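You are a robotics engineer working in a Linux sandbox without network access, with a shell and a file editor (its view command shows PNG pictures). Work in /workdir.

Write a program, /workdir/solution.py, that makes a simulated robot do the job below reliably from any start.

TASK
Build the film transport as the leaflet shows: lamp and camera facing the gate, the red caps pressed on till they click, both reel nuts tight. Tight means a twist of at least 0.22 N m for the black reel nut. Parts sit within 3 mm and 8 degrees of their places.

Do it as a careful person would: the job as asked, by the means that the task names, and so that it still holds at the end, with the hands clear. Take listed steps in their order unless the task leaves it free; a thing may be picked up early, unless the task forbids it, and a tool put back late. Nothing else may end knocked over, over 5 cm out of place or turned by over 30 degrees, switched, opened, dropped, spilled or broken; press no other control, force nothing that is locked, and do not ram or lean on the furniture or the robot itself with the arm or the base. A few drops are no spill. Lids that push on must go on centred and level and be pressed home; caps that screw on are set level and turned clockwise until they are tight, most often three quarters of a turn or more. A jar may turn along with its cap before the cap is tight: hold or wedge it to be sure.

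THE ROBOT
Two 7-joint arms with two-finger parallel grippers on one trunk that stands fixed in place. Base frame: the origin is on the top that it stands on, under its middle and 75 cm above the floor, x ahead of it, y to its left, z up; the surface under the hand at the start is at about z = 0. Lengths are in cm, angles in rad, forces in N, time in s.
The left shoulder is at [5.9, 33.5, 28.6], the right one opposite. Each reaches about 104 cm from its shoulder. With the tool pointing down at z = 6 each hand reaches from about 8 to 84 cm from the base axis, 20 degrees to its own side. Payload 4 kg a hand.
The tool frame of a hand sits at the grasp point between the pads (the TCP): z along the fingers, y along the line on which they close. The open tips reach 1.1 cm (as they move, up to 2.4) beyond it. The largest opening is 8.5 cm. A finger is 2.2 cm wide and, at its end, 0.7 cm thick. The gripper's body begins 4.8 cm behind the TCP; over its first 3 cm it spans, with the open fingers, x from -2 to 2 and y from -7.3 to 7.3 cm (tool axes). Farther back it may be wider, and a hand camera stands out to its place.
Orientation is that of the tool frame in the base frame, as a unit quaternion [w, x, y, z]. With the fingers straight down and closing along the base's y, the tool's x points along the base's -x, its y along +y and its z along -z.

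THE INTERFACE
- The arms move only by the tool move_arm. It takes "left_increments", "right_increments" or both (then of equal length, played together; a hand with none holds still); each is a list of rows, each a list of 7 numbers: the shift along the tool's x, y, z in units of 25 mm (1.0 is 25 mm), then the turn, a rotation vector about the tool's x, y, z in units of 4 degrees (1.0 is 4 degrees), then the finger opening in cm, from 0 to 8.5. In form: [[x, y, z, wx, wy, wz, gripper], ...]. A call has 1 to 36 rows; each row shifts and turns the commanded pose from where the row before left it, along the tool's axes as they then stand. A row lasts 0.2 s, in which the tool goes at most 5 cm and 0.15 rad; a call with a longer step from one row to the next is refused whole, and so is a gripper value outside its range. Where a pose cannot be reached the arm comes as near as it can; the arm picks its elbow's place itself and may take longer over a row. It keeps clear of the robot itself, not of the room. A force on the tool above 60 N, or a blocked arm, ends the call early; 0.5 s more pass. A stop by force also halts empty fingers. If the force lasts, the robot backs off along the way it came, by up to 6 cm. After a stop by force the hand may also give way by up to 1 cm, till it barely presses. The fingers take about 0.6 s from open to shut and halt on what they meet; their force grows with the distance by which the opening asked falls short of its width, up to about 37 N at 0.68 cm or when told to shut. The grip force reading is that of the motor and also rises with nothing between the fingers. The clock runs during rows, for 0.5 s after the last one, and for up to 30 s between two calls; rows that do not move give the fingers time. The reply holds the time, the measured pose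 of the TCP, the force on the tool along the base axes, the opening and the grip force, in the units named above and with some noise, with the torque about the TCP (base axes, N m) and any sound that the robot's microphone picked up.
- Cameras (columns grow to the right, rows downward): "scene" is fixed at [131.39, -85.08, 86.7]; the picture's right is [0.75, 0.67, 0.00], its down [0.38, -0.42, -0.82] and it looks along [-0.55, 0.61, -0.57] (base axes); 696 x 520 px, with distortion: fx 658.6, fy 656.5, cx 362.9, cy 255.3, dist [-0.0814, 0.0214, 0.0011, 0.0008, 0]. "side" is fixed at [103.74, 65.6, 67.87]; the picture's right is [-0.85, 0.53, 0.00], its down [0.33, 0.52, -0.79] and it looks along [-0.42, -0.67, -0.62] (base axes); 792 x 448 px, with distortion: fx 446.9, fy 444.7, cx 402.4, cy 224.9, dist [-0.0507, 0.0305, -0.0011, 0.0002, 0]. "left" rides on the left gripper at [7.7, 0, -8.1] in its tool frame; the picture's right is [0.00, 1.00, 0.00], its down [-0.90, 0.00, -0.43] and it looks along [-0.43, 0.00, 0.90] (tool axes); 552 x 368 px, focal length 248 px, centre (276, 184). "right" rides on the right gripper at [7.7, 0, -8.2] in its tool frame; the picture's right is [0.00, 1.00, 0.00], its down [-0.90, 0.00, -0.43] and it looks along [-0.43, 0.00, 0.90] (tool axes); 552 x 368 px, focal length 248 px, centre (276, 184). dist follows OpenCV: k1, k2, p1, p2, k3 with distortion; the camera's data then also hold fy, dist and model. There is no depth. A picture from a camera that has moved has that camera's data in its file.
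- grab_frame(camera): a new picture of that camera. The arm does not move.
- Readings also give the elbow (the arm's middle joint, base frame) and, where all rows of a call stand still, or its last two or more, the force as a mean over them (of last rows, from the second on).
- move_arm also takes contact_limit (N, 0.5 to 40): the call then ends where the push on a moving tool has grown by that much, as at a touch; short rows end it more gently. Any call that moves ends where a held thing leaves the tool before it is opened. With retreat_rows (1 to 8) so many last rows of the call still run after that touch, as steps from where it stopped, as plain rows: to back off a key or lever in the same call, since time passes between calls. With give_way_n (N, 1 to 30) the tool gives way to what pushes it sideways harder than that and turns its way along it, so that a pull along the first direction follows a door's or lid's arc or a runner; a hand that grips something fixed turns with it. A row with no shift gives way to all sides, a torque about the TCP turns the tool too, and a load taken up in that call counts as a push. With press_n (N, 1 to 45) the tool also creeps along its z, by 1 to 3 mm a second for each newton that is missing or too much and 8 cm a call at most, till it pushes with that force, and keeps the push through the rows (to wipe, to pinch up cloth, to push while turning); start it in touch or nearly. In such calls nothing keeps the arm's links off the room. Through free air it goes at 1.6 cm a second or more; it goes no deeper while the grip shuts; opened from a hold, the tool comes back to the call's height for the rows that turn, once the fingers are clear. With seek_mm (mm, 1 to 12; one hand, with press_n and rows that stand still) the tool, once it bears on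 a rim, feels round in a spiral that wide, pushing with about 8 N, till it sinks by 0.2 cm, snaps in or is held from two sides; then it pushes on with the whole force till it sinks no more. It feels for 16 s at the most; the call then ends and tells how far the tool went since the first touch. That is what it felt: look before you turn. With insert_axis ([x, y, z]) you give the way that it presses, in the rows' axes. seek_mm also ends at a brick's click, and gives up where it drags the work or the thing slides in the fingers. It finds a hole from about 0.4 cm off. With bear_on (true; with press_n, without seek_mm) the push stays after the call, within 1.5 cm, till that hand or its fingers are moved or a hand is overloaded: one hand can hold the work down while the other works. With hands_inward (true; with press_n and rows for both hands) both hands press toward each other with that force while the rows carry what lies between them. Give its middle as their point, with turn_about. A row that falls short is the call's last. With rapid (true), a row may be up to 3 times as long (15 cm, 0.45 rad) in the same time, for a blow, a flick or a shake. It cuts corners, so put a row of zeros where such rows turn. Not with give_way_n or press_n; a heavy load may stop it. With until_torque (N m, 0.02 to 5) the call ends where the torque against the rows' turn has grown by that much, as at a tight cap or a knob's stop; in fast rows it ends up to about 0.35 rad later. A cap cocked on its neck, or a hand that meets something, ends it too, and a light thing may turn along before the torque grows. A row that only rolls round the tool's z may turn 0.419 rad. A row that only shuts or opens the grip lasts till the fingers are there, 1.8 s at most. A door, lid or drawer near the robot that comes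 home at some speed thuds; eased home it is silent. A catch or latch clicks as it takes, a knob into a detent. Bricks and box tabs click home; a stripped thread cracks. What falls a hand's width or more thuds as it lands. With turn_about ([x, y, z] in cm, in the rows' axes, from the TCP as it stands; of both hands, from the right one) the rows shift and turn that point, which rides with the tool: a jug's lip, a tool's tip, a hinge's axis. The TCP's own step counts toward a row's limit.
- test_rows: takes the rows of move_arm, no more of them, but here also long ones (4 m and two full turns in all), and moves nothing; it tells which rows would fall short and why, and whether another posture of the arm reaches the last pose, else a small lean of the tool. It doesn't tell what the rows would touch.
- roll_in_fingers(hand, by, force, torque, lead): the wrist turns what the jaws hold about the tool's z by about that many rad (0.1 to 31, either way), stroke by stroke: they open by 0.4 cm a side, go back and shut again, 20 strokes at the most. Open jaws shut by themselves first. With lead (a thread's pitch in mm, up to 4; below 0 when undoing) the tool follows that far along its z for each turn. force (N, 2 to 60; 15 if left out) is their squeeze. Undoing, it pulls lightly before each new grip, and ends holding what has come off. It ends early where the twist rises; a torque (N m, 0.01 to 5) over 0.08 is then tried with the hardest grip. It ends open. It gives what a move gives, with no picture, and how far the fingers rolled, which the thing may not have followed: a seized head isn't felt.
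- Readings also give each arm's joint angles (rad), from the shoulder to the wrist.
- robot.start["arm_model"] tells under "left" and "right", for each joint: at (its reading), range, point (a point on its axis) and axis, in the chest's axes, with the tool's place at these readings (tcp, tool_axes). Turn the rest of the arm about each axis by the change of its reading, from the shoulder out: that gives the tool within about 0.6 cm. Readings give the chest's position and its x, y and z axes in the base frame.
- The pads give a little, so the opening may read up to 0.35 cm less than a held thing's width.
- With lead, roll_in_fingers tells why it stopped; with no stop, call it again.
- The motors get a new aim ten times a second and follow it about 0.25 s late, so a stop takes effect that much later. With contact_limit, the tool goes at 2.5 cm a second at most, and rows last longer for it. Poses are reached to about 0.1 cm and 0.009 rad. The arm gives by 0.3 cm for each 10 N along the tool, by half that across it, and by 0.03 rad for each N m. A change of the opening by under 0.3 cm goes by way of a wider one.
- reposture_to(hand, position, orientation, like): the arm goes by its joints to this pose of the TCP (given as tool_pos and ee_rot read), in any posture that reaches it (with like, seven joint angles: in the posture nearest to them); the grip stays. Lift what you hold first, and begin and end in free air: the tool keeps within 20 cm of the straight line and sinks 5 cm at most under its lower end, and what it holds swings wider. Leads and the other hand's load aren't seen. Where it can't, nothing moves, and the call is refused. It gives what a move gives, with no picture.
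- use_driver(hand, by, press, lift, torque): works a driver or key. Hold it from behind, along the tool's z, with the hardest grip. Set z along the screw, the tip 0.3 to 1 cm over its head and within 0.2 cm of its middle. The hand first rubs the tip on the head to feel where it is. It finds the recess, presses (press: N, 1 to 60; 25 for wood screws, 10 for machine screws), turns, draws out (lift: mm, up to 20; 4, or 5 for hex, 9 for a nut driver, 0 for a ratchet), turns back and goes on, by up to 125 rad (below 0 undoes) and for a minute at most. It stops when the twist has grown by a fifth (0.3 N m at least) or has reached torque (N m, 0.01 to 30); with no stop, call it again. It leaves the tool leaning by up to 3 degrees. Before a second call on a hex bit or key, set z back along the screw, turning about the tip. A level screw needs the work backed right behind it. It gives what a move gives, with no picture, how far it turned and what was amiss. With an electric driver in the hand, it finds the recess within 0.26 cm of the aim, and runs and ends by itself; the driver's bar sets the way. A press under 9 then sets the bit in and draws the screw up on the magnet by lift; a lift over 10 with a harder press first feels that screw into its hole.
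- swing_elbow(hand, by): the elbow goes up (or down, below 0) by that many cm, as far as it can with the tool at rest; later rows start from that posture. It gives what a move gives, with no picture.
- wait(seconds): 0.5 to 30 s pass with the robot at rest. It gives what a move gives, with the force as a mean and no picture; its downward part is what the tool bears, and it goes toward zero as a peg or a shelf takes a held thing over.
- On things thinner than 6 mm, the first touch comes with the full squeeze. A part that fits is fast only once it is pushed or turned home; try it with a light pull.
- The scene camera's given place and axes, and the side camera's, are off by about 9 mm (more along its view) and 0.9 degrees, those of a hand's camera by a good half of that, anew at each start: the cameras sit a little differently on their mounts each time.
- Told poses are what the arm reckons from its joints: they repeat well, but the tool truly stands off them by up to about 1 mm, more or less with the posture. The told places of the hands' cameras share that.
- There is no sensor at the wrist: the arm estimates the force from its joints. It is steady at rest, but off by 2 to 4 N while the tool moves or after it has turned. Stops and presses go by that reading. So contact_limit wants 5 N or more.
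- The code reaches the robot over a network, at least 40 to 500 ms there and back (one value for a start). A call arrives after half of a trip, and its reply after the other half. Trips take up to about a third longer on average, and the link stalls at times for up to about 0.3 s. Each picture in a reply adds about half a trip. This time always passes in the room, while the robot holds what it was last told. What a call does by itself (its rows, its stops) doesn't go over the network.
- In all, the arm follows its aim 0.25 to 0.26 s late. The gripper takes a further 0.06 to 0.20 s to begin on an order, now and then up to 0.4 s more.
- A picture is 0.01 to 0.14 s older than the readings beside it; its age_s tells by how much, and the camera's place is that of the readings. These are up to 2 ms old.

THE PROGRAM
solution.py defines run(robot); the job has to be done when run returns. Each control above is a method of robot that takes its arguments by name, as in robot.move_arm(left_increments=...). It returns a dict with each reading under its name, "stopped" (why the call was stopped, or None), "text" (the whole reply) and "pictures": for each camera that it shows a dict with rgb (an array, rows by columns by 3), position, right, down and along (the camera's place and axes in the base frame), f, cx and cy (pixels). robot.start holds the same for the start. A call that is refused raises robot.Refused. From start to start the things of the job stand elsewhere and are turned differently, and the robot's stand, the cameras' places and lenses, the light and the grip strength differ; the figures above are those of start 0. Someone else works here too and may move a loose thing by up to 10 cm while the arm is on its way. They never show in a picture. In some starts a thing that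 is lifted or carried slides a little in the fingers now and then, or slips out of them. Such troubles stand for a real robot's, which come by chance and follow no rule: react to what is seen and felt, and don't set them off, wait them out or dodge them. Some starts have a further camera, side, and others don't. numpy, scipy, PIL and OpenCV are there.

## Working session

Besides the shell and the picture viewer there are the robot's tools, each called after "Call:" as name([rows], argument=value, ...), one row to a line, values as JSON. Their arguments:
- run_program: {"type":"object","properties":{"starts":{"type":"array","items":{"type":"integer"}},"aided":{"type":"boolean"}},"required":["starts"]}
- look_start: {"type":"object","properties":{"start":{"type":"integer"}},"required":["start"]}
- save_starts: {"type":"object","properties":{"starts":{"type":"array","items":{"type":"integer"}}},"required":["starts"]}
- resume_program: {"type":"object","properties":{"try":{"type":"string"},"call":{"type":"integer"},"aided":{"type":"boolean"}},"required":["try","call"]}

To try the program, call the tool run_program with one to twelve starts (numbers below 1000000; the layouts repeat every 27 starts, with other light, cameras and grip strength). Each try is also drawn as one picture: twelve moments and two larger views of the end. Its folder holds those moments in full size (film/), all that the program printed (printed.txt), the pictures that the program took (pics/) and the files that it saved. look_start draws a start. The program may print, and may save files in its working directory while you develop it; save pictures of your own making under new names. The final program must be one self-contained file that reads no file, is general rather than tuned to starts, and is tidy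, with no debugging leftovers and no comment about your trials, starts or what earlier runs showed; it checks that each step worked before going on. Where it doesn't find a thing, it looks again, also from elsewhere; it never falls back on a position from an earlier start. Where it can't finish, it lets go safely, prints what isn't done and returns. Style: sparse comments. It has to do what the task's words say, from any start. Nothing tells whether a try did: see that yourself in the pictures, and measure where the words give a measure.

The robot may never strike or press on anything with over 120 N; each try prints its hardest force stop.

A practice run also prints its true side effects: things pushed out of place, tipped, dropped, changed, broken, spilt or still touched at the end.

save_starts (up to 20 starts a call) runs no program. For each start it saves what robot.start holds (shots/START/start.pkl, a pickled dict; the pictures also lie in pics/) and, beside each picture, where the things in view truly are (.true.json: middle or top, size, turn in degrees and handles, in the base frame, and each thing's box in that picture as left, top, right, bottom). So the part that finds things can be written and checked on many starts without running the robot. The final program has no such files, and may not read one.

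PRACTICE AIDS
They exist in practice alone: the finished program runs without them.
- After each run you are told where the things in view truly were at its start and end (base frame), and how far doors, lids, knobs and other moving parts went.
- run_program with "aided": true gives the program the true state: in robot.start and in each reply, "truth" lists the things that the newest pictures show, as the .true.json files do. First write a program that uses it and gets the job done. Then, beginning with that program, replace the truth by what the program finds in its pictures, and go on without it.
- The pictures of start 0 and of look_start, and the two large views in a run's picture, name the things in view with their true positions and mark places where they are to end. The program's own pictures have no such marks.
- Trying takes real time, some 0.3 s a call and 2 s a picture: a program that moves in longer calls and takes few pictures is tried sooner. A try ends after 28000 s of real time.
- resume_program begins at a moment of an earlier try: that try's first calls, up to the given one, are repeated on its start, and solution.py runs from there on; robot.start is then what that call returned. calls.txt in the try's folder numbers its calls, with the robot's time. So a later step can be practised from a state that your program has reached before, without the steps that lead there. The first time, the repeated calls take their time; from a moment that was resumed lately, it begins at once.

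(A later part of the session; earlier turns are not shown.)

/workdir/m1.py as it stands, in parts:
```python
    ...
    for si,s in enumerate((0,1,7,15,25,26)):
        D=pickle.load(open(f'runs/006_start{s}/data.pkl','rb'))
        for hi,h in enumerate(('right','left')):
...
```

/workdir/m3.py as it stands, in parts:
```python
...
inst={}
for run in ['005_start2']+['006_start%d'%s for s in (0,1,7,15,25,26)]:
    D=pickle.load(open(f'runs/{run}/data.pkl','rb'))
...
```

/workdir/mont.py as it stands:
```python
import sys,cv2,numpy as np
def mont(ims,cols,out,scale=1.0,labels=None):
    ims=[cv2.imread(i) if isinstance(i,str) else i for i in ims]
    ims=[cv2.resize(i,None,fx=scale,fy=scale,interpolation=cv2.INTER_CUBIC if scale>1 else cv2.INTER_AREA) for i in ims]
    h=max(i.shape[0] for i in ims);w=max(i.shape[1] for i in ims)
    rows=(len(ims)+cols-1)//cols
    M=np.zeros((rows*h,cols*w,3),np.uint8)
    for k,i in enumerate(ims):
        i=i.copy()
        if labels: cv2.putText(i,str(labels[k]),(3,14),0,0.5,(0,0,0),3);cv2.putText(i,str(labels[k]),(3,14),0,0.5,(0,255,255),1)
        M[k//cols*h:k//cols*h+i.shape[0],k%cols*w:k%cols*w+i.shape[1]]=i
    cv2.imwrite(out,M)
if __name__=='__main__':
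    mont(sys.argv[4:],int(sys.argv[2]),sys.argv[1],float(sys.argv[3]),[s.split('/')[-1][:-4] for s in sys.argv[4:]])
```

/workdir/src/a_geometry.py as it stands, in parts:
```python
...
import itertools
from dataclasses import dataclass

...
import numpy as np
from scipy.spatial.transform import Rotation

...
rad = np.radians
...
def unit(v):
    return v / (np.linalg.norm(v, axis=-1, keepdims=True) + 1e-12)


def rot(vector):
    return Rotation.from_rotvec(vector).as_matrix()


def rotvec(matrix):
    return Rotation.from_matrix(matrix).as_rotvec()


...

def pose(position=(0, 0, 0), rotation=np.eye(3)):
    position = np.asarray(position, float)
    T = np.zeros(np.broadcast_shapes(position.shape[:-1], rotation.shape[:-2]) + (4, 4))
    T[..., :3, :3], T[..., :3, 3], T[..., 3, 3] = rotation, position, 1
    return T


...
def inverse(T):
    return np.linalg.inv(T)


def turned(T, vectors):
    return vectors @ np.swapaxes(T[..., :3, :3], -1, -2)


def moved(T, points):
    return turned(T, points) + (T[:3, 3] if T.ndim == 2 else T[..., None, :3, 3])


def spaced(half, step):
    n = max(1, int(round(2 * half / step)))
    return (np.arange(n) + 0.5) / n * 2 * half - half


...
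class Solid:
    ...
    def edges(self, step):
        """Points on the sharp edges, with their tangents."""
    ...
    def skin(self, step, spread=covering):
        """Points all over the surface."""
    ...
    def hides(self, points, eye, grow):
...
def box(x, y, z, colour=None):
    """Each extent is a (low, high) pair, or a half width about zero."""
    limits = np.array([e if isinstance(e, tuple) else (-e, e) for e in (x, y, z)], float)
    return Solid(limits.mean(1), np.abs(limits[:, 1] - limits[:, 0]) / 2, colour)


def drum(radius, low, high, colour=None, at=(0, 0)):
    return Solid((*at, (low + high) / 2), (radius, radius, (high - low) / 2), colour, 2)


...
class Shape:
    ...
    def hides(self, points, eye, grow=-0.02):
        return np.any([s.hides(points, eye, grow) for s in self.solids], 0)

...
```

```bash
cd /workdir
cat > src/b_model.py <<'EOF'
# ---------------------------------------------------------------- the kit and the gripper
# The deck's frame lies on the table under the deck's middle, with x pointing away from the leaflet.

MAT_TOP, DECK_TOP = 1.1, 4.1
CORNER_PIN, INNER_PIN, SPINDLE = np.array([6.6, 12.7]), np.array([4.19, 7.05]), np.array([-4.37, 9.87])
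POCKETS = {"camera": (-6.47, 1.74, 1.74), "gate": (2.78, 1.14, 2.44), "lamp": (7.41, 1.34, 1.74)}
POCKET_FLOOR = DECK_TOP - 1.2
FILM_PATH = np.array([(-3.91, 12.46), (6.39, 14.2), (7.91, 13.5), (7.91, 11.88), (2.68, 8.35), (2.17, 7.04),
                      (2.79, 2.54)])

TABLE = box((-60, 21.5), (-100, 48), (-3, 0))
MAT = box((-31.5, 18.5), 34, (-1, MAT_TOP))
DECK = box(9.5, 15, (0, DECK_TOP))
POSTS = [drum(radius, DECK_TOP, DECK_TOP + height, at=at * (1, side)) for side in (-1, 1)
         for at, radius, height in ((CORNER_PIN, 0.4, 3.9), (INNER_PIN, 0.4, 3.9), (INNER_PIN, 0.7, 1.0),
                                    (SPINDLE, 0.4, 4.2), (SPINDLE, 1.3, 0.9))]
POCKET_RIMS = [box((x - half_x, x + half_x), half_y, (DECK_TOP, DECK_TOP)) for x, half_x, half_y in POCKETS.values()]
LEAFLET = box((-0.4, 0), 21, (0, 30.5))
LEAFLET_POSE = pose((-12.5, 0, MAT_TOP), rot(-Y * rad(30)))
LEAFLET_STAND = box((-28, -13), 21, (0, MAT_TOP + 0.3))


def tip_reach(opening):
    """How far the fingertips stand beyond the TCP; they swing on a linkage."""
    return np.sqrt(5.75 ** 2 - (opening / 2 - 0.57) ** 2) - 3.28


def finger_solids(opening):
    tip, gap = tip_reach(opening), opening / 2
    return [box(half_x, (side * inner, side * outer), z) for side in (-1, 1) for half_x, inner, outer, z in (
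        (1.1, gap, gap + 0.75, (tip - 3.75, tip)),
        (0.75, gap + 0.75, gap + 1.45, (tip - 3.75, tip - 1.5)),
        (1.95, gap + 0.1, gap + 3.2, (tip - 5.8, tip - 3.75)),
        (1.95, gap / 3, gap / 2 + 5, (-8.5, tip - 5.8)))]


HAND_BODY = [box(3.9, 4.4, (-14, -6.3)), drum(4.8, -35, -14), box((3.9, 10.5), 2.6, (-12.5, -6.6))]


EOF
cat > src/c_vision.py <<'EOF'
# ---------------------------------------------------------------- pictures

def sample(image, uv):
    uv = np.asarray(uv, np.float32)
    flat = np.full((-(-uv[..., 0].size // 512) * 512 + 512, 2), -9, np.float32)
    flat[:uv[..., 0].size] = uv.reshape(-1, 2)
    values = cv2.remap(image, flat.reshape(-1, 512, 2), None, cv2.INTER_LINEAR)
    return values.reshape((-1,) + image.shape[2:])[:uv[..., 0].size].reshape(uv.shape[:-1] + image.shape[2:])


def blur(image, sigma):
    return cv2.GaussianBlur(np.asarray(image, np.float32), (0, 0), sigma)


def ramp(value, low, high):
    return np.clip((value - low) / (high - low), 0, 1)


class View:
    """A picture from a hand camera, with what its own fingers cover."""

    def __init__(self, picture, camera, opening):
        self.rgb, self.camera, self.opening = np.asarray(picture["rgb"], np.uint8), camera, opening
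        self.focal, self.middle = picture["f"], np.array([picture["cx"], picture["cy"]]) - 0.5
        self.told = told_pose(picture)
        self.tool = self.told @ inverse(camera.mount)
        self.place()

    def place(self):
        self.pose = self.told @ self.camera.correction
        self.free = np.zeros(self.rgb.shape[:2], np.uint8)
        self.free[3:-3, 3:-3] = 255
        for solid in finger_solids(self.opening):
            hull = cv2.convexHull(self.project(moved(self.tool, solid.skin(99))).astype(np.int32))
            cv2.fillConvexPoly(self.free, hull, 0)
            cv2.polylines(self.free, [hull], True, 0, 5)

    @property
    def eye(self):
        return self.pose[:3, 3]

    def local(self, points):
        return (points - self.eye) @ self.pose[:3, :3]

    def project(self, points):
        q = self.local(points)
        return q[..., :2] / np.maximum(q[..., 2:], 0.1) * self.focal + self.middle

    def scale(self, point):
        """Pixels per cm at a point."""
        return self.focal / max(self.local(point)[2], 1)

    def shows(self, points, blockers=()):
        shown = sample(self.free, self.project(points)) == 255
        for body in blockers:
            shown &= ~body.hides(points, self.eye)
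        return shown

    def across(self, points, tangents):
        """Where edge points appear, and the edge's normal there."""
        uv = self.project(points)
        t = unit(self.project(points + 0.01 * tangents) - uv)
        return uv, np.stack([t[..., 1], -t[..., 0]], -1)

    def pull(self, points, normals):
        """How a point's shift along a normal in the picture depends on its shift in the room."""
        q = self.local(points)
        g = np.c_[normals, -np.sum(normals * q[:, :2], 1) / q[:, 2]] * self.focal / q[:, 2:]
        return g @ self.pose[:3, :3].T

    def edge_strength(self, uv, normals):
        gx, gy, level = (sample(image, uv) for image in slopes(self))
        nx, ny = normals[..., :1], normals[..., 1:]
        return (np.linalg.norm(gx * nx + gy * ny, axis=-1) - np.linalg.norm(gx * ny - gy * nx, axis=-1)) / level

    def line_strength(self, uv, normals):
        return sample(red_lines(self), uv)


def told_pose(picture):
    u, _, vt = np.linalg.svd(np.c_[picture["right"], picture["down"], picture["along"]])
    return pose(picture["position"], u @ vt)


@lru_cache(8)
def slopes(view):
    image = blur(view.rgb, 0.6)
    level = 5 + 0.07 * blur(image.max(-1), 2)
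    return cv2.Sobel(image, -1, 1, 0, scale=1 / 8), cv2.Sobel(image, -1, 0, 1, scale=1 / 8), level


@lru_cache(8)
def red_lines(view):
    red, green = view.rgb[..., 0] + 5.0, view.rgb[..., 1] + 5.0
    redness = np.log(red / green)
    return blur((blur(green, 1.9) - blur(green, 0.8)) / 5 * ramp(blur(redness, 1) - blur(redness, 4), 0.01, 0.03), 0.5)


def nearest_peaks(strength, uv, normals, reach):
    """Looks along each normal for the feature: its offset in pixels and how clear it is, from 0 to 1."""
    offsets = np.arange(-np.ceil(2 * reach) - 1, np.ceil(2 * reach) + 2) / 2
    r = strength(uv[:, None] + offsets[:, None] * normals[:, None], normals[:, None])
    before, here, after = r[:, :-2], r[:, 1:-1], r[:, 2:]
    peak = np.where((here >= before) & (here > after), np.maximum(here, 0), 0)
    pick = np.arange(len(uv)), np.argmax(np.sqrt(peak) * np.exp(-(offsets[1:-1] / reach) ** 2), 1)
    bend = np.minimum(before[pick] - 2 * here[pick] + after[pick], -1e-6)
    fine = np.clip(0.25 * (before[pick] - after[pick]) / bend, -0.25, 0.25)
    return offsets[1:-1][pick[1]] + fine, ramp(peak[pick], 0.2, 1)


def robust_step(jacobian, offsets, weights, width, stiffness, strain):
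    """The step that best closes the offsets, against a prior with this stiffness and present strain."""
    step = np.zeros(jacobian.shape[1])
    for scale in (2 * width, width, width):
        w = weights / (1 + ((offsets - jacobian @ step) / scale) ** 2)
        step = np.linalg.solve(jacobian.T @ (jacobian * w[:, None]) + stiffness,
                               jacobian.T @ (w * offsets) - stiffness @ strain)
    return step


def nudged(T, step):
    return pose(T[:3, 3] + step[:3], rot(step[3:]) @ T[:3, :3])


def difference(T, reference):
    return np.r_[T[:3, 3] - reference[:3, 3], rotvec(T[:3, :3] @ reference[:3, :3].T)]


def springs(shift, turn, axes=np.eye(3)):
    """The stiffness of a prior that allows these shifts along and turns about the axes."""
    both = np.kron(np.eye(2), axes)
    return both @ np.diag(1 / np.r_[np.ones(3) * shift, np.ones(3) * turn] ** 2) @ both.T


# ---------------------------------------------------------------- the deck, and the cameras' true places

def film_path_marks():
    points, tangents = [], []
    for side in (-1, 1):
        corners = np.c_[FILM_PATH * (1, side), np.full(len(FILM_PATH), DECK_TOP)]
        for a, b in zip(corners, corners[1:]):
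            for t in spaced(np.linalg.norm(b - a) / 2 - 0.1, 0.35):
                points.append((a + b) / 2 + t * unit(b - a))
                tangents.append(unit(b - a))
    return np.array(points), np.array(tangents)


PATH_MARKS = film_path_marks()
RIM_MARKS = tuple(np.concatenate(a) for a in zip(*[rim.edges(0.4) for rim in POCKET_RIMS]))


def spot_deck(view):
    """Roughly where the deck is: a warm rectangle on the cold mat."""
    xs, ys = np.arange(30, 85, 0.25), np.arange(-38, 38, 0.25)
    grid = np.stack(np.meshgrid(xs, ys, [DECK_TOP], indexing="ij"), -1)[:, :, 0]
    shown = view.shows(grid)
    warmth = sample(blur(np.log((view.rgb[..., 0] + 5.0) / (view.rgb[..., 2] + 5.0)), 1), view.project(grid))
    cold, warm = np.percentile(warmth[shown], [15, 85])
    warmth = np.float32(shown * np.clip((2 * warmth - cold - warm) / (warm - cold + 1e-6) * 2, -1, 1))
    window = np.stack(np.meshgrid(*[np.arange(-88, 89) / 4] * 2, [0], indexing="ij"), -1)[:, :, 0]
    found = []
    for yaw in rad(np.arange(-24, 25, 2)):
        beyond = (np.abs(window @ rot(Z * yaw)) - DECK.half)[..., :2].max(-1)
        template = np.select([beyond < -3, beyond < 0, beyond < 2.5], [0.2, 1, -1])
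        match = cv2.filter2D(warmth, -1, template, borderType=cv2.BORDER_CONSTANT)
        i, j = np.unravel_index(match.argmax(), match.shape)
        found.append((match[i, j], xs[i], ys[j], yaw))
    _, x, y, yaw = max(found)
    return pose((x, y, 0), rot(Z * yaw))


def deck_matches(view, deck, reach, blockers=()):
    """The deck's marks that a view shows: points in the deck's frame, where they appear, normals and weights."""
    found = []
    for (points, tangents), strength in ((PATH_MARKS, view.line_strength), (RIM_MARKS, view.edge_strength)):
        shown = view.shows(moved(deck, points), blockers)
        uv, normals = view.across(moved(deck, points[shown]), turned(deck, tangents[shown]))
        offsets, weights = nearest_peaks(strength, uv, normals, reach)
        found.append((points[shown], uv + offsets[:, None] * normals, normals, weights))
    return [np.concatenate(a) for a in zip(*found)]


def fit_deck(view, guess, stiffness, reaches, blockers=()):
    """The deck's pose as one view has it, and how many of its marks agree."""
    deck = guess
    for reach in reaches:
        points, uv, normals, weights = deck_matches(view, deck, reach, blockers)
        points = moved(deck, points)
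        offsets, g = np.sum((uv - view.project(points)) * normals, 1), view.pull(points, normals)
        deck = nudged(deck, robust_step(np.c_[g, np.cross(points - deck[:3, 3], g)], offsets, weights, reach / 4,
                                        stiffness, difference(deck, guess)))
    return deck, np.sum(weights * (np.abs(offsets) < 0.7))


class Camera:
    """A hand camera: its told mount, the correction to that, and its colour balance."""

    def __init__(self, mount):
        self.mount, self.correction, self.gains = mount, np.eye(4), np.ones(3, np.float32)

    def calibrate(self, views):
        """Solves for the correction from several views of the deck. Returns the deck's pose, or None."""
        seen = []
        for view in views:
            deck, agreeing = fit_deck(view, spot_deck(view), springs(1, (0.01, 0.01, 0.03)), (12, 9, 6, 4, 3, 2, 2))
            if agreeing > 70:
                seen.append((view, deck, deck_matches(view, deck, 1.5)))
        if len(seen) < len(views) - 1:
            return None
        start = seen[0][1]
        guess = pose(start[:3, 3] * (1, 1, 0), rot(Z * rotvec(start[:3, :3])[2]))

        def unpack(x):
            return nudged(np.eye(4), x[:6]), nudged(guess, np.r_[x[6:8], 0, 0, 0, x[8]]), x[9:].reshape(-1, 6)

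        def misfit(x):
            correction, deck, slack = unpack(x)
            rows = [x[:3] / 0.6, x[3:6] / 0.012, slack[:, :3].ravel() / 0.03, slack[:, 3:].ravel() / 0.001]
            for (view, _, (points, uv, normals, weights)), s in zip(seen, slack):
                view.pose = nudged(view.told @ correction, s)
                rows.append(np.arcsinh(weights * np.sum((uv - view.project(moved(deck, points))) * normals, 1) / 0.4))
            return np.concatenate(rows)

        self.correction, deck, self.slack = unpack(least_squares(misfit, np.zeros(9 + 6 * len(seen)), x_scale="jac").x)
        for view in views:
            view.place()
        bare = moved(deck, box((-3, 1), 6, (DECK_TOP, DECK_TOP)).skin(0.5))
        colour = np.median(np.concatenate([sample(v.rgb, v.project(bare))[v.shows(bare)] for v, _, _ in seen]), 0)
        self.gains = np.float32(DECK_COLOUR / colour * colour.mean() / DECK_COLOUR.mean())
        return deck


EOF
sed -i 's/^from dataclasses import dataclass/from dataclasses import dataclass\nfrom functools import lru_cache/; s/^from scipy.spatial.transform import Rotation/from scipy.optimize import least_squares\nfrom scipy.spatial.transform import Rotation/' src/a_geometry.py
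sed -i 's/^POCKET_FLOOR = .*/&\nDECK_COLOUR = np.array([180, 170, 152])/' src/b_model.py
cat > dev.py <<'EOF'
import glob,pickle,time,sys,os
for f in sorted(glob.glob('/workdir/src/*.py')): exec(compile(open(f).read(),f,'exec'))
from mont import mont
np.set_printoptions(precision=3,suppress=True,linewidth=200)
def toolpose(r,h):
    q=r[h+'_ee_rot']; return pose(r[h+'_tool_pos'],Rotation.from_quat([*q[1:],q[0]]).as_matrix())
def load(run):
    D=pickle.load(open(f'/workdir/runs/{run}/data.pkl','rb')); out={}
    for h in('right','left'):
        cam=Camera(inverse(toolpose(D['start'],h))@told_pose(D['start']['pictures'][h]))
        V=[]
        for hh,t,p,r in D['pics']:
            if hh==h: v=View(p,cam,r[h+'_grip_width']); v.tag=t; v.truth=r.get('truth'); V.append(v)
        deck=cam.calibrate([v for v in V if v.tag=='cal'])
        for v in V: v.place()
        out[h]=(cam,deck,V)
    return D,out
def dots(im,uv,c=(255,0,255),r=14):
    for q in uv:
        if np.abs(q).max()<1e4: cv2.circle(im,(int(q[0]*16),int(q[1]*16)),r,c,-1,cv2.LINE_AA,4)
EOF
cat > t1.py <<'EOF'
exec(open('dev.py').read())
for s in (1,7,15,25,26,0):
    t=time.time(); D,o=load(f'006_start{s}')
    for h,(cam,deck,V) in o.items():
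        print(s,h,None if deck is None else (difference(deck,np.eye(4)),difference(cam.correction,np.eye(4)),cam.gains,len(cam.slack)),round(time.time()-t,1))
s=14; xs=np.arange(-36,26,1/s); ys=np.arange(-50,56,1/s)
G=np.stack(np.meshgrid(xs,ys,[1.1],indexing='ij'),-1)[:,:,0]
acc=np.zeros(G.shape,np.float32);best=np.zeros(G.shape[:2])
for h,(cam,deck,V) in o.items():
    W=moved(deck,G)
    for v in V:
        if v.tag!='survey': continue
        w=v.shows(W)*unit(v.eye-W)[...,2]; m=w>best; acc[m]=sample(v.rgb,v.project(W))[m][:,::-1]; best[m]=w[m]
acc[s::s*5,::3]=0; acc[::3,::s*5]=0
cv2.imwrite('v/a.png',acc)
D,o2=load('005_start2'); cam,deck,V=o2['right']; ims=[]
for v in [v for v in V if v.tag in('grip8.5','grip4','grip0')]+[V[1],V[6],o['left'][2][1]]:
    im=cv2.resize(v.rgb[...,::-1],None,fx=1.15,fy=1.15); 
    cs,_=cv2.findContours(cv2.resize(v.free,None,fx=1.15,fy=1.15),cv2.RETR_LIST,cv2.CHAIN_APPROX_NONE); cv2.drawContours(im,cs,-1,(0,255,255))
    dk=deck if v.camera is cam else o['left'][1]
    dots(im,v.project(moved(dk@LEAFLET_POSE,LEAFLET.edges(.7)[0]))*1.15)
    for S in (MAT,DECK,TABLE,LEAFLET_STAND): dots(im,v.project(moved(dk,S.edges(.7)[0]))*1.15,(0,0,255))
    ims.append(im)
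mont(ims,3,'v/b.png')
EOF
python3 t1.py
```

```text
1 right (array([52.066, -2.99 ,  0.   ,  0.   ,  0.   , -0.   ]), array([ 0.396, -0.706, -0.213, -0.   , -0.01 ,  0.008]), array([0.989, 1.004, 1.009], dtype=float32), 4) 1.7
1 left (array([52.06 , -2.953,  0.   ,  0.   ,  0.   ,  0.001]), array([-0.173, -0.07 , -0.042,  0.   ,  0.004, -0.   ]), array([0.977, 1.006, 1.021], dtype=float32), 4) 1.7
7 right (array([57.181, -2.963,  0.   ,  0.   ,  0.   ,  0.002]), array([-0.275, -0.265, -0.346,  0.004,  0.001,  0.005]), array([0.97 , 1.008, 1.028], dtype=float32), 4) 1.7
7 left (array([57.129, -2.962,  0.   ,  0.   ,  0.   ,  0.002]), array([ 0.215, -0.309, -0.187,  0.003,  0.008,  0.002]), array([1.002, 1.005, 0.993], dtype=float32), 4) 1.7
15 right (array([57.044,  7.076,  0.   ,  0.   ,  0.   ,  0.001]), array([ 0.141, -0.351, -0.413,  0.001,  0.001,  0.007]), array([1.   , 0.999, 1.002], dtype=float32), 4) 1.7
15 left (array([56.98 ,  6.914,  0.   ,  0.   ,  0.   , -0.002]), array([ 0.629,  0.163, -1.535,  0.   ,  0.004, -0.003]), array([0.958, 1.014, 1.038], dtype=float32), 4) 1.7
25 right (array([57.042, -7.97 ,  0.   ,  0.   ,  0.   , -0.003]), array([ 0.3  , -0.24 , -0.166, -0.006,  0.002,  0.001]), array([0.958, 1.009, 1.044], dtype=float32), 4) 1.7
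25 left (array([57.07 , -8.194,  0.   ,  0.   ,  0.   , -0.001]), array([-0.195,  0.274, -1.041, -0.004,  0.002, -0.008]), array([1.   , 0.987, 1.015], dtype=float32), 4) 1.7
26 right (array([57.012,  7.113,  0.   ,  0.   ,  0.   ,  0.001]), array([ 0.073, -0.131, -0.958,  0.004,  0.007,  0.001]), array([1.041, 0.989, 0.967], dtype=float32), 4) 1.7
26 left (array([57.084,  6.908,  0.   ,  0.   ,  0.   ,  0.001]), array([ 0.719,  0.471, -0.96 ,  0.007, -0.002, -0.011]), array([0.977, 1.006, 1.021], dtype=float32), 4) 1.7
0 right (array([57.058, -2.946,  0.   ,  0.   ,  0.   , -0.   ]), array([ 0.225, -0.302, -0.957,  0.001, -0.006, -0.006]), array([0.991, 1.003, 1.008], dtype=float32), 4) 1.8
0 left (array([56.966, -3.002,  0.   ,  0.   ,  0.   ,  0.001]), array([ 0.016,  0.479,  0.286, -0.006, -0.009, -0.004]), array([0.988, 1.002, 1.012], dtype=float32), 4) 1.8/workdir/src/c_vision.py:74: RuntimeWarning: invalid value encountered in divide
  return (np.linalg.norm(gx * nx + gy * ny, axis=-1) - np.linalg.norm(gx * ny - gy * nx, axis=-1)) / level
[ WARN:0@12.505] global loadsave.cpp:1063 imwrite_ Unsupported depth image for selected encoder is fallbacked to CV_8U.
```

View /workdir/v/a.png

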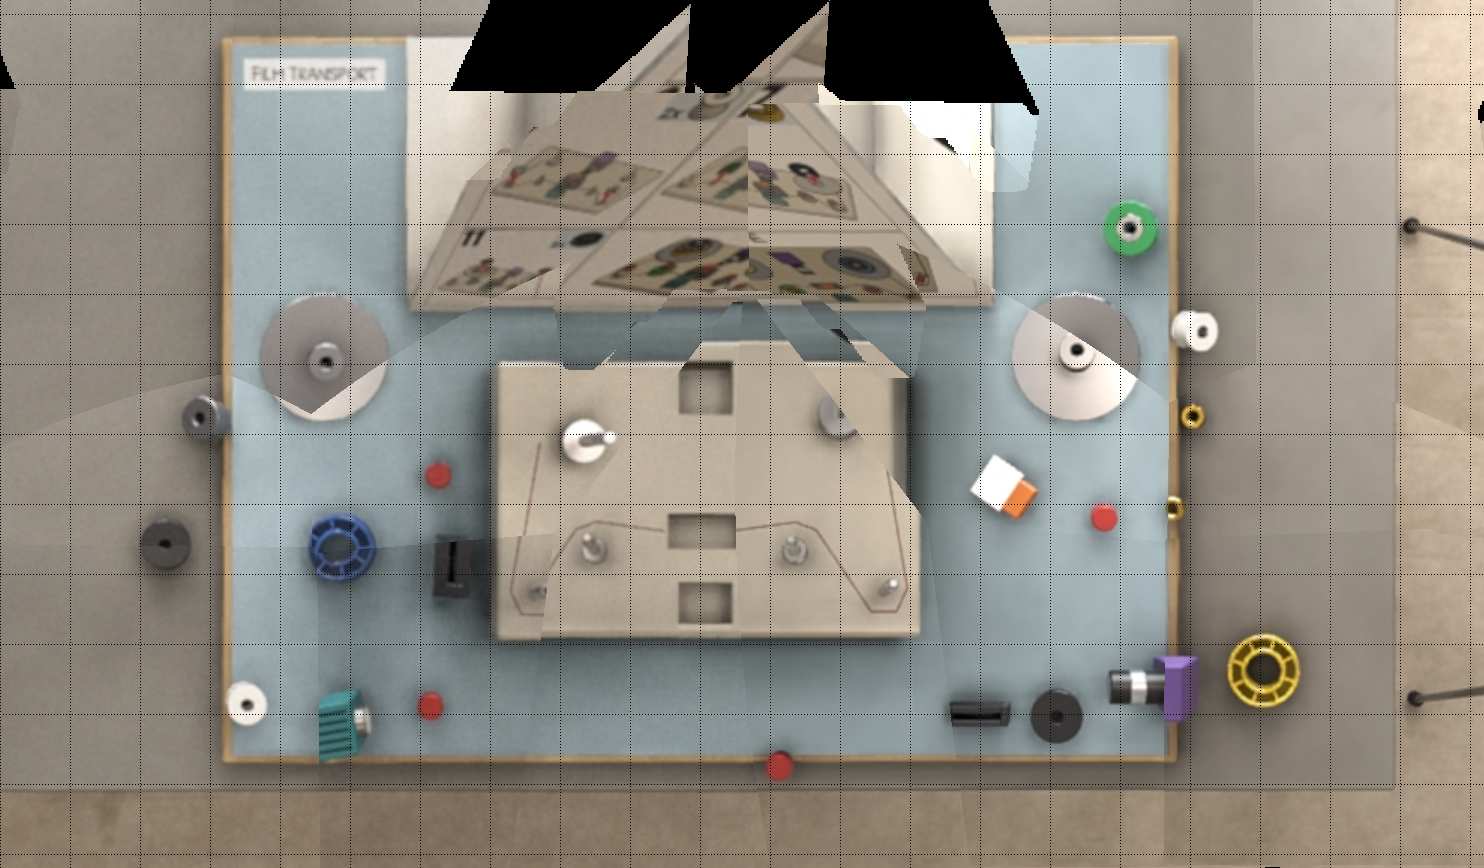

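View /workdir/v/b.png

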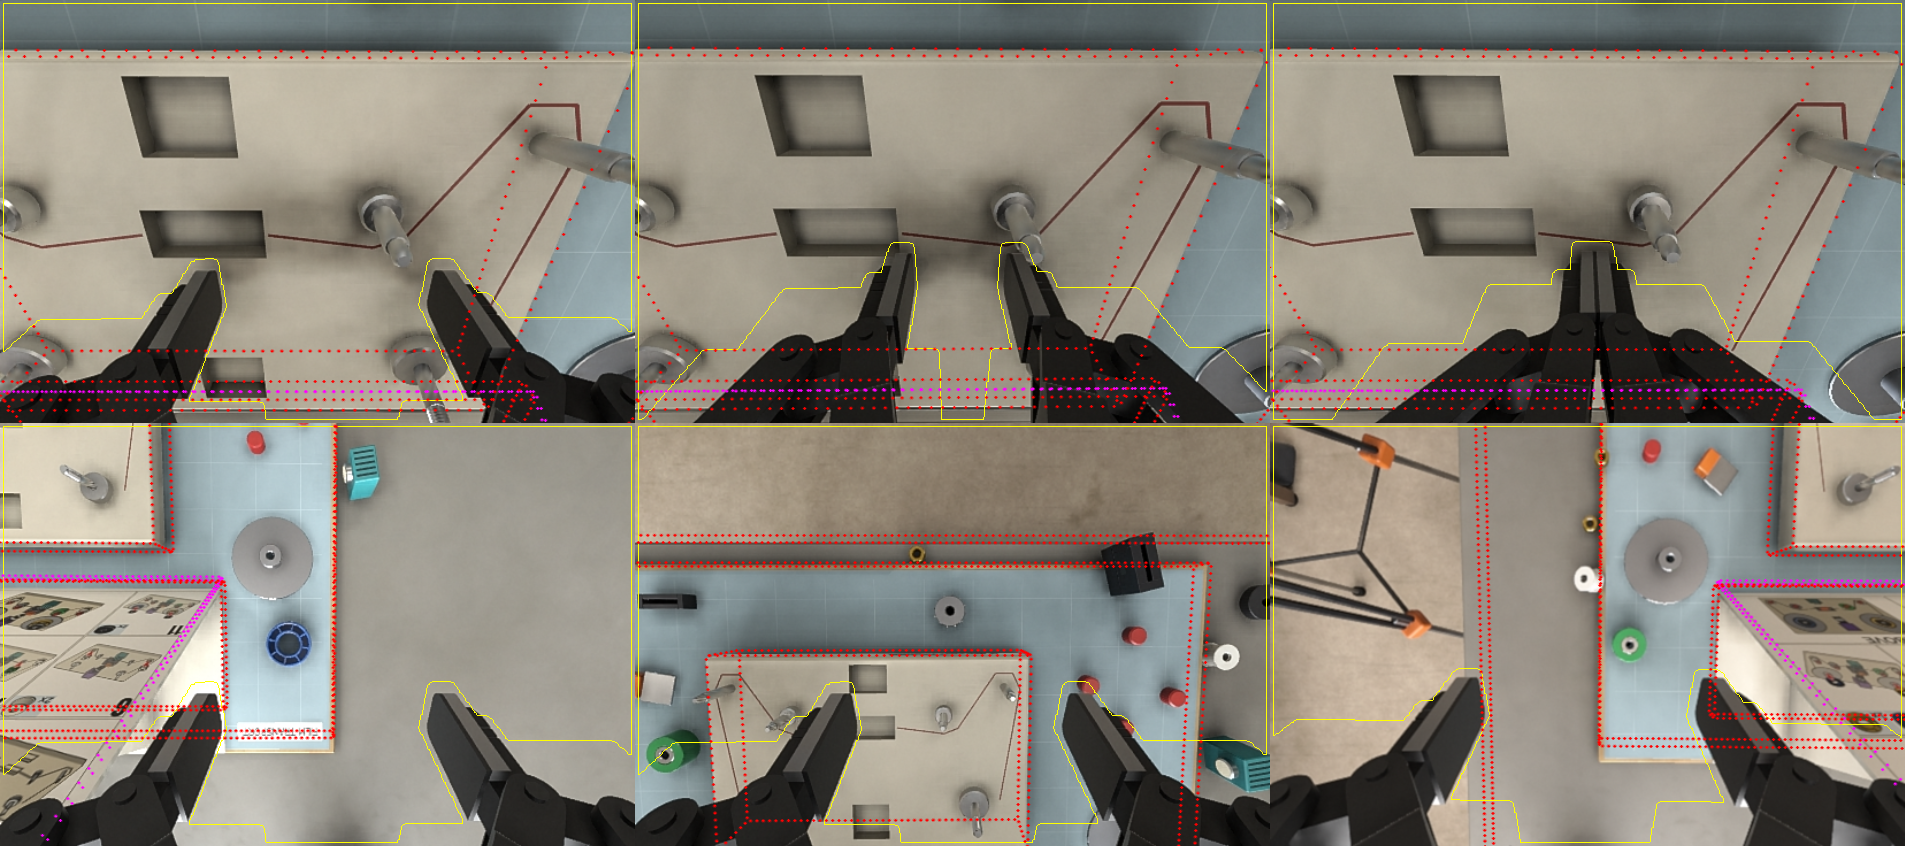

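```bash
cd /workdir && ls -la && wc -l src/* && cat src/a_geometry.py
```

```text
total 152008
drwxr-xr-x  8 agent agent     4096 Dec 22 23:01 .
drwxr-xr-x 22 root  root      4096 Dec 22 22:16 ..
-rw-r--r--  1 agent agent      968 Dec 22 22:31 camlib.py
-rw-r--r--  1 agent agent 28057977 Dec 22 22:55 deckviews.pkl
-rw-r--r--  1 agent agent 32327728 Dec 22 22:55 deckviews2.pkl
-rw-r--r--  1 agent agent      955 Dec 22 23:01 dev.py
-rw-r--r--  1 agent agent     1314 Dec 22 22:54 dev0.py
-rw-r--r--  1 agent agent     1600 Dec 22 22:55 dev1.py
-rw-r--r--  1 agent agent      958 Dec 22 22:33 e1.py
-rw-r--r--  1 agent agent     1975 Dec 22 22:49 e2.py
-rw-r--r--  1 agent agent     1484 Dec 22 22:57 e3.py
-rw-r--r--  1 agent agent 95154599 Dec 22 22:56 inst.pkl
-rw-r--r--  1 agent agent     3724 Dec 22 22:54 m1.py
-rw-r--r--  1 agent agent     1915 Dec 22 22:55 m2.py
-rw-r--r--  1 agent agent     2044 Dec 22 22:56 m3.py
-rw-r--r--  1 agent agent     3359 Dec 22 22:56 m4.py
-rw-r--r--  1 agent agent      818 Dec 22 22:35 mont.py
drwxr-xr-x  2 agent agent     4096 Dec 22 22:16 pics
drwxr-xr-x 12 agent agent     4096 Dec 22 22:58 runs
drwxr-xr-x 42 agent agent     4096 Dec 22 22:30 shots
-rw-r--r--  1 agent agent     3771 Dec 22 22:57 solution.py
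drwxr-xr-x  2 agent agent     4096 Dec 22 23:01 src
drwxr-xr-x  3 agent agent     4096 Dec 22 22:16 start0
-rw-r--r--  1 agent agent     1372 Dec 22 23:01 t1.py
-rw-r--r--  1 agent agent      766 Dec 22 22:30 truth.py
-rw-r--r--  1 agent agent      214 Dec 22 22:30 up.py
drwxr-xr-x  2 agent agent     4096 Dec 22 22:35 v
-rw-r--r--  1 agent agent     2287 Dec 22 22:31 xlib.py
  201 src/a_geometry.py
   40 src/b_model.py
  232 src/c_vision.py
  473 total
"""Builds the film transport: finds the parts with the hand cameras and fits them in the leaflet's order.

Lengths are in cm. Poses are 4 x 4 matrices.
"""
import itertools
from dataclasses import dataclass
from functools import lru_cache

import cv2
import numpy as np
from scipy.optimize import least_squares
from scipy.spatial.transform import Rotation

X, Y, Z = np.eye(3)
rad = np.radians


# ---------------------------------------------------------------- geometry

def unit(v):
    return v / (np.linalg.norm(v, axis=-1, keepdims=True) + 1e-12)


def rot(vector):
    return Rotation.from_rotvec(vector).as_matrix()


def rotvec(matrix):
    return Rotation.from_matrix(matrix).as_rotvec()


def angle(a, b):
    return np.arccos(np.clip(np.sum(unit(a) * unit(b), -1), -1, 1))


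def swing(a, b):
    """The shortest rotation vector that takes direction a to b."""
    return unit(np.cross(a, b)) * angle(a, b)[..., None]


def wrap(a):
    return (a + np.pi) % (2 * np.pi) - np.pi


def pose(position=(0, 0, 0), rotation=np.eye(3)):
    position = np.asarray(position, float)
    T = np.zeros(np.broadcast_shapes(position.shape[:-1], rotation.shape[:-2]) + (4, 4))
    T[..., :3, :3], T[..., :3, 3], T[..., 3, 3] = rotation, position, 1
    return T


def shifted(T, by):
    return pose(T[..., :3, 3] + by, T[..., :3, :3])


def inverse(T):
    return np.linalg.inv(T)


def turned(T, vectors):
    return vectors @ np.swapaxes(T[..., :3, :3], -1, -2)


def moved(T, points):
    return turned(T, points) + (T[:3, 3] if T.ndim == 2 else T[..., None, :3, 3])


def spaced(half, step):
    n = max(1, int(round(2 * half / step)))
    return (np.arange(n) + 0.5) / n * 2 * half - half


def covering(half, step):
    return np.linspace(-half, half, int(np.ceil(2 * half / step)) + 1)


class Solid:
    """A box, or with `axis` a cylinder. A flat one is a mark on a face, such as the mouth of a hole."""

    def __init__(self, centre, half, colour=None, axis=None):
        self.centre, self.half = np.array(centre, float), np.array(half, float)
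        self.colour, self.axis = colour, axis
        self.flat = self.half.min() == 0
        if axis is not None:
            self.across = [(axis + 1) % 3, (axis + 2) % 3]
            self.radius, self.along = self.half[self.across[0]], np.eye(3)[axis]

    def ring(self, step):
        a = spaced(np.pi, min(step / self.radius, np.pi / 6))
        out = np.zeros((len(a), 3))
        out[:, self.across] = np.c_[np.cos(a), np.sin(a)]
        return out

    def edges(self, step):
        """Points on the sharp edges, with their tangents."""
        rows = []
        if self.axis is None:
            for i in np.flatnonzero(self.half > 0.12):
                for corner in sorted(set(itertools.product(*[(-h, h) for h in self.half * (np.arange(3) != i)]))):
                    rows += [np.r_[corner + t * np.eye(3)[i], np.eye(3)[i]] for t in spaced(self.half[i], step)]
        else:
            ring = self.ring(step)
            for end in sorted({-self.half[self.axis], self.half[self.axis]}):
                rows += list(np.c_[ring * self.radius + end * self.along, np.cross(self.along, ring)])
        rows = np.array(rows)
        return rows[:, :3] + self.centre, rows[:, 3:]

    def flanks(self, eye, step):
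        """Points on the two lines that bound a cylinder as it is seen from `eye`."""
        to_eye = (eye - self.centre) * (1 - self.along)
        cos = np.minimum(self.radius / (np.linalg.norm(to_eye, axis=-1, keepdims=True) + 1e-9), 1)
        near, side = unit(to_eye) * cos, np.cross(self.along, unit(to_eye)) * np.sqrt(1 - cos ** 2)
        line = self.centre + np.outer(spaced(self.half[self.axis], step), self.along)
        return np.concatenate([line + (self.radius * (cos < 1) * (near + s * side))[..., None, :] for s in (-1, 1)], -2)

    def skin(self, step, spread=covering):
        """Points all over the surface."""
        faces = []
        for i in range(3) if self.axis is None else [self.axis]:
            grid = [sorted({-h, h}) if j == i else spread(h, step) for j, h in enumerate(self.half)]
            if not self.flat or self.half[i] == 0:
                faces.append(np.array(list(itertools.product(*grid))))
        if self.axis is not None:
            faces[0] = faces[0][np.linalg.norm(faces[0][:, self.across], axis=1) < 0.9 * self.radius]
            if not self.flat:
                faces += [self.ring(step) * self.radius + t * self.along for t in spread(self.half[self.axis], step)]
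        return np.concatenate(faces) + self.centre

    def distance(self, points):
        q = np.abs(points - self.centre)
        if self.axis is None:
            q = q - self.half
        else:
            q = np.stack([np.linalg.norm(q[..., self.across], axis=-1) - self.radius,
                          q[..., self.axis] - self.half[self.axis]], -1)
        return np.linalg.norm(np.maximum(q, 0), axis=-1) + np.minimum(q.max(-1), 0)

    def hides(self, points, eye, grow):
        p, d = points - self.centre, eye - points + 1e-9
        first, last = 0.0, 1.0
        for i in range(3) if self.axis is None else [self.axis]:
            middle, span = -p[..., i] / d[..., i], (self.half[i] + grow) / np.abs(d[..., i])
            first, last = np.maximum(first, middle - span), np.minimum(last, middle + span)
        if self.axis is not None:
            i, j = self.across
            square = d[..., i] ** 2 + d[..., j] ** 2
            middle = -(p[..., i] * d[..., i] + p[..., j] * d[..., j]) / square
            span = middle ** 2 - (p[..., i] ** 2 + p[..., j] ** 2 - (self.radius + grow) ** 2) / square
            span = np.sqrt(np.maximum(span, 0))
            first, last = np.maximum(first, middle - span), np.minimum(last, middle + span)
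        return first < last


def box(x, y, z, colour=None):
    """Each extent is a (low, high) pair, or a half width about zero."""
    limits = np.array([e if isinstance(e, tuple) else (-e, e) for e in (x, y, z)], float)
    return Solid(limits.mean(1), np.abs(limits[:, 1] - limits[:, 0]) / 2, colour)


def drum(radius, low, high, colour=None, at=(0, 0)):
    return Solid((*at, (low + high) / 2), (radius, radius, (high - low) / 2), colour, 2)


def barrel(radius, low, high, height, colour=None):
    return Solid((0, (low + high) / 2, height), (radius, (high - low) / 2, radius), colour, 1)


class Shape:
    """A rigid body made of solids."""

    def __init__(self, *solids, step=0.3):
        self.step = step
        self.solids = [s for s in solids if not s.flat]
        self.points, self.tangents = (np.concatenate(a) for a in zip(*[s.edges(step) for s in solids]))
        self.round = [s for s in self.solids if s.axis is not None and s.half[s.axis] > 0.15]
        for s in self.round:
            self.tangents = np.r_[self.tangents, np.tile(s.along, (2 * len(spaced(s.half[s.axis], step)), 1))]
        self.skin = np.concatenate([s.skin(1.6 * step) for s in self.solids])
        self.size = np.linalg.norm(self.skin, axis=1).max()
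        self.patches = []
        for s in solids:
            spots = s.skin(1.8 * step, spaced)
            for other in solids:
                if other is not s and (not s.flat or (other.flat and other.half.max() < s.half.max())):
                    spots = spots[other.distance(spots) > 0.08]
            if s.colour and len(spots):
                self.patches.append((s.colour, spots))

    def distance(self, points):
        return np.min([s.distance(points) for s in self.solids], 0)

    def hides(self, points, eye, grow=-0.02):
        return np.any([s.hides(points, eye, grow) for s in self.solids], 0)

    def outline(self, eye):
        """Edge points for an eye (or several) in the body's frame, and which of them it sees."""
        points = np.broadcast_to(self.points, eye.shape[:-1] + self.points.shape)
        points = np.concatenate([points] + [s.flanks(eye, self.step) for s in self.round], -2)
        return points, ~self.hides(points, eye[..., None, :])
```

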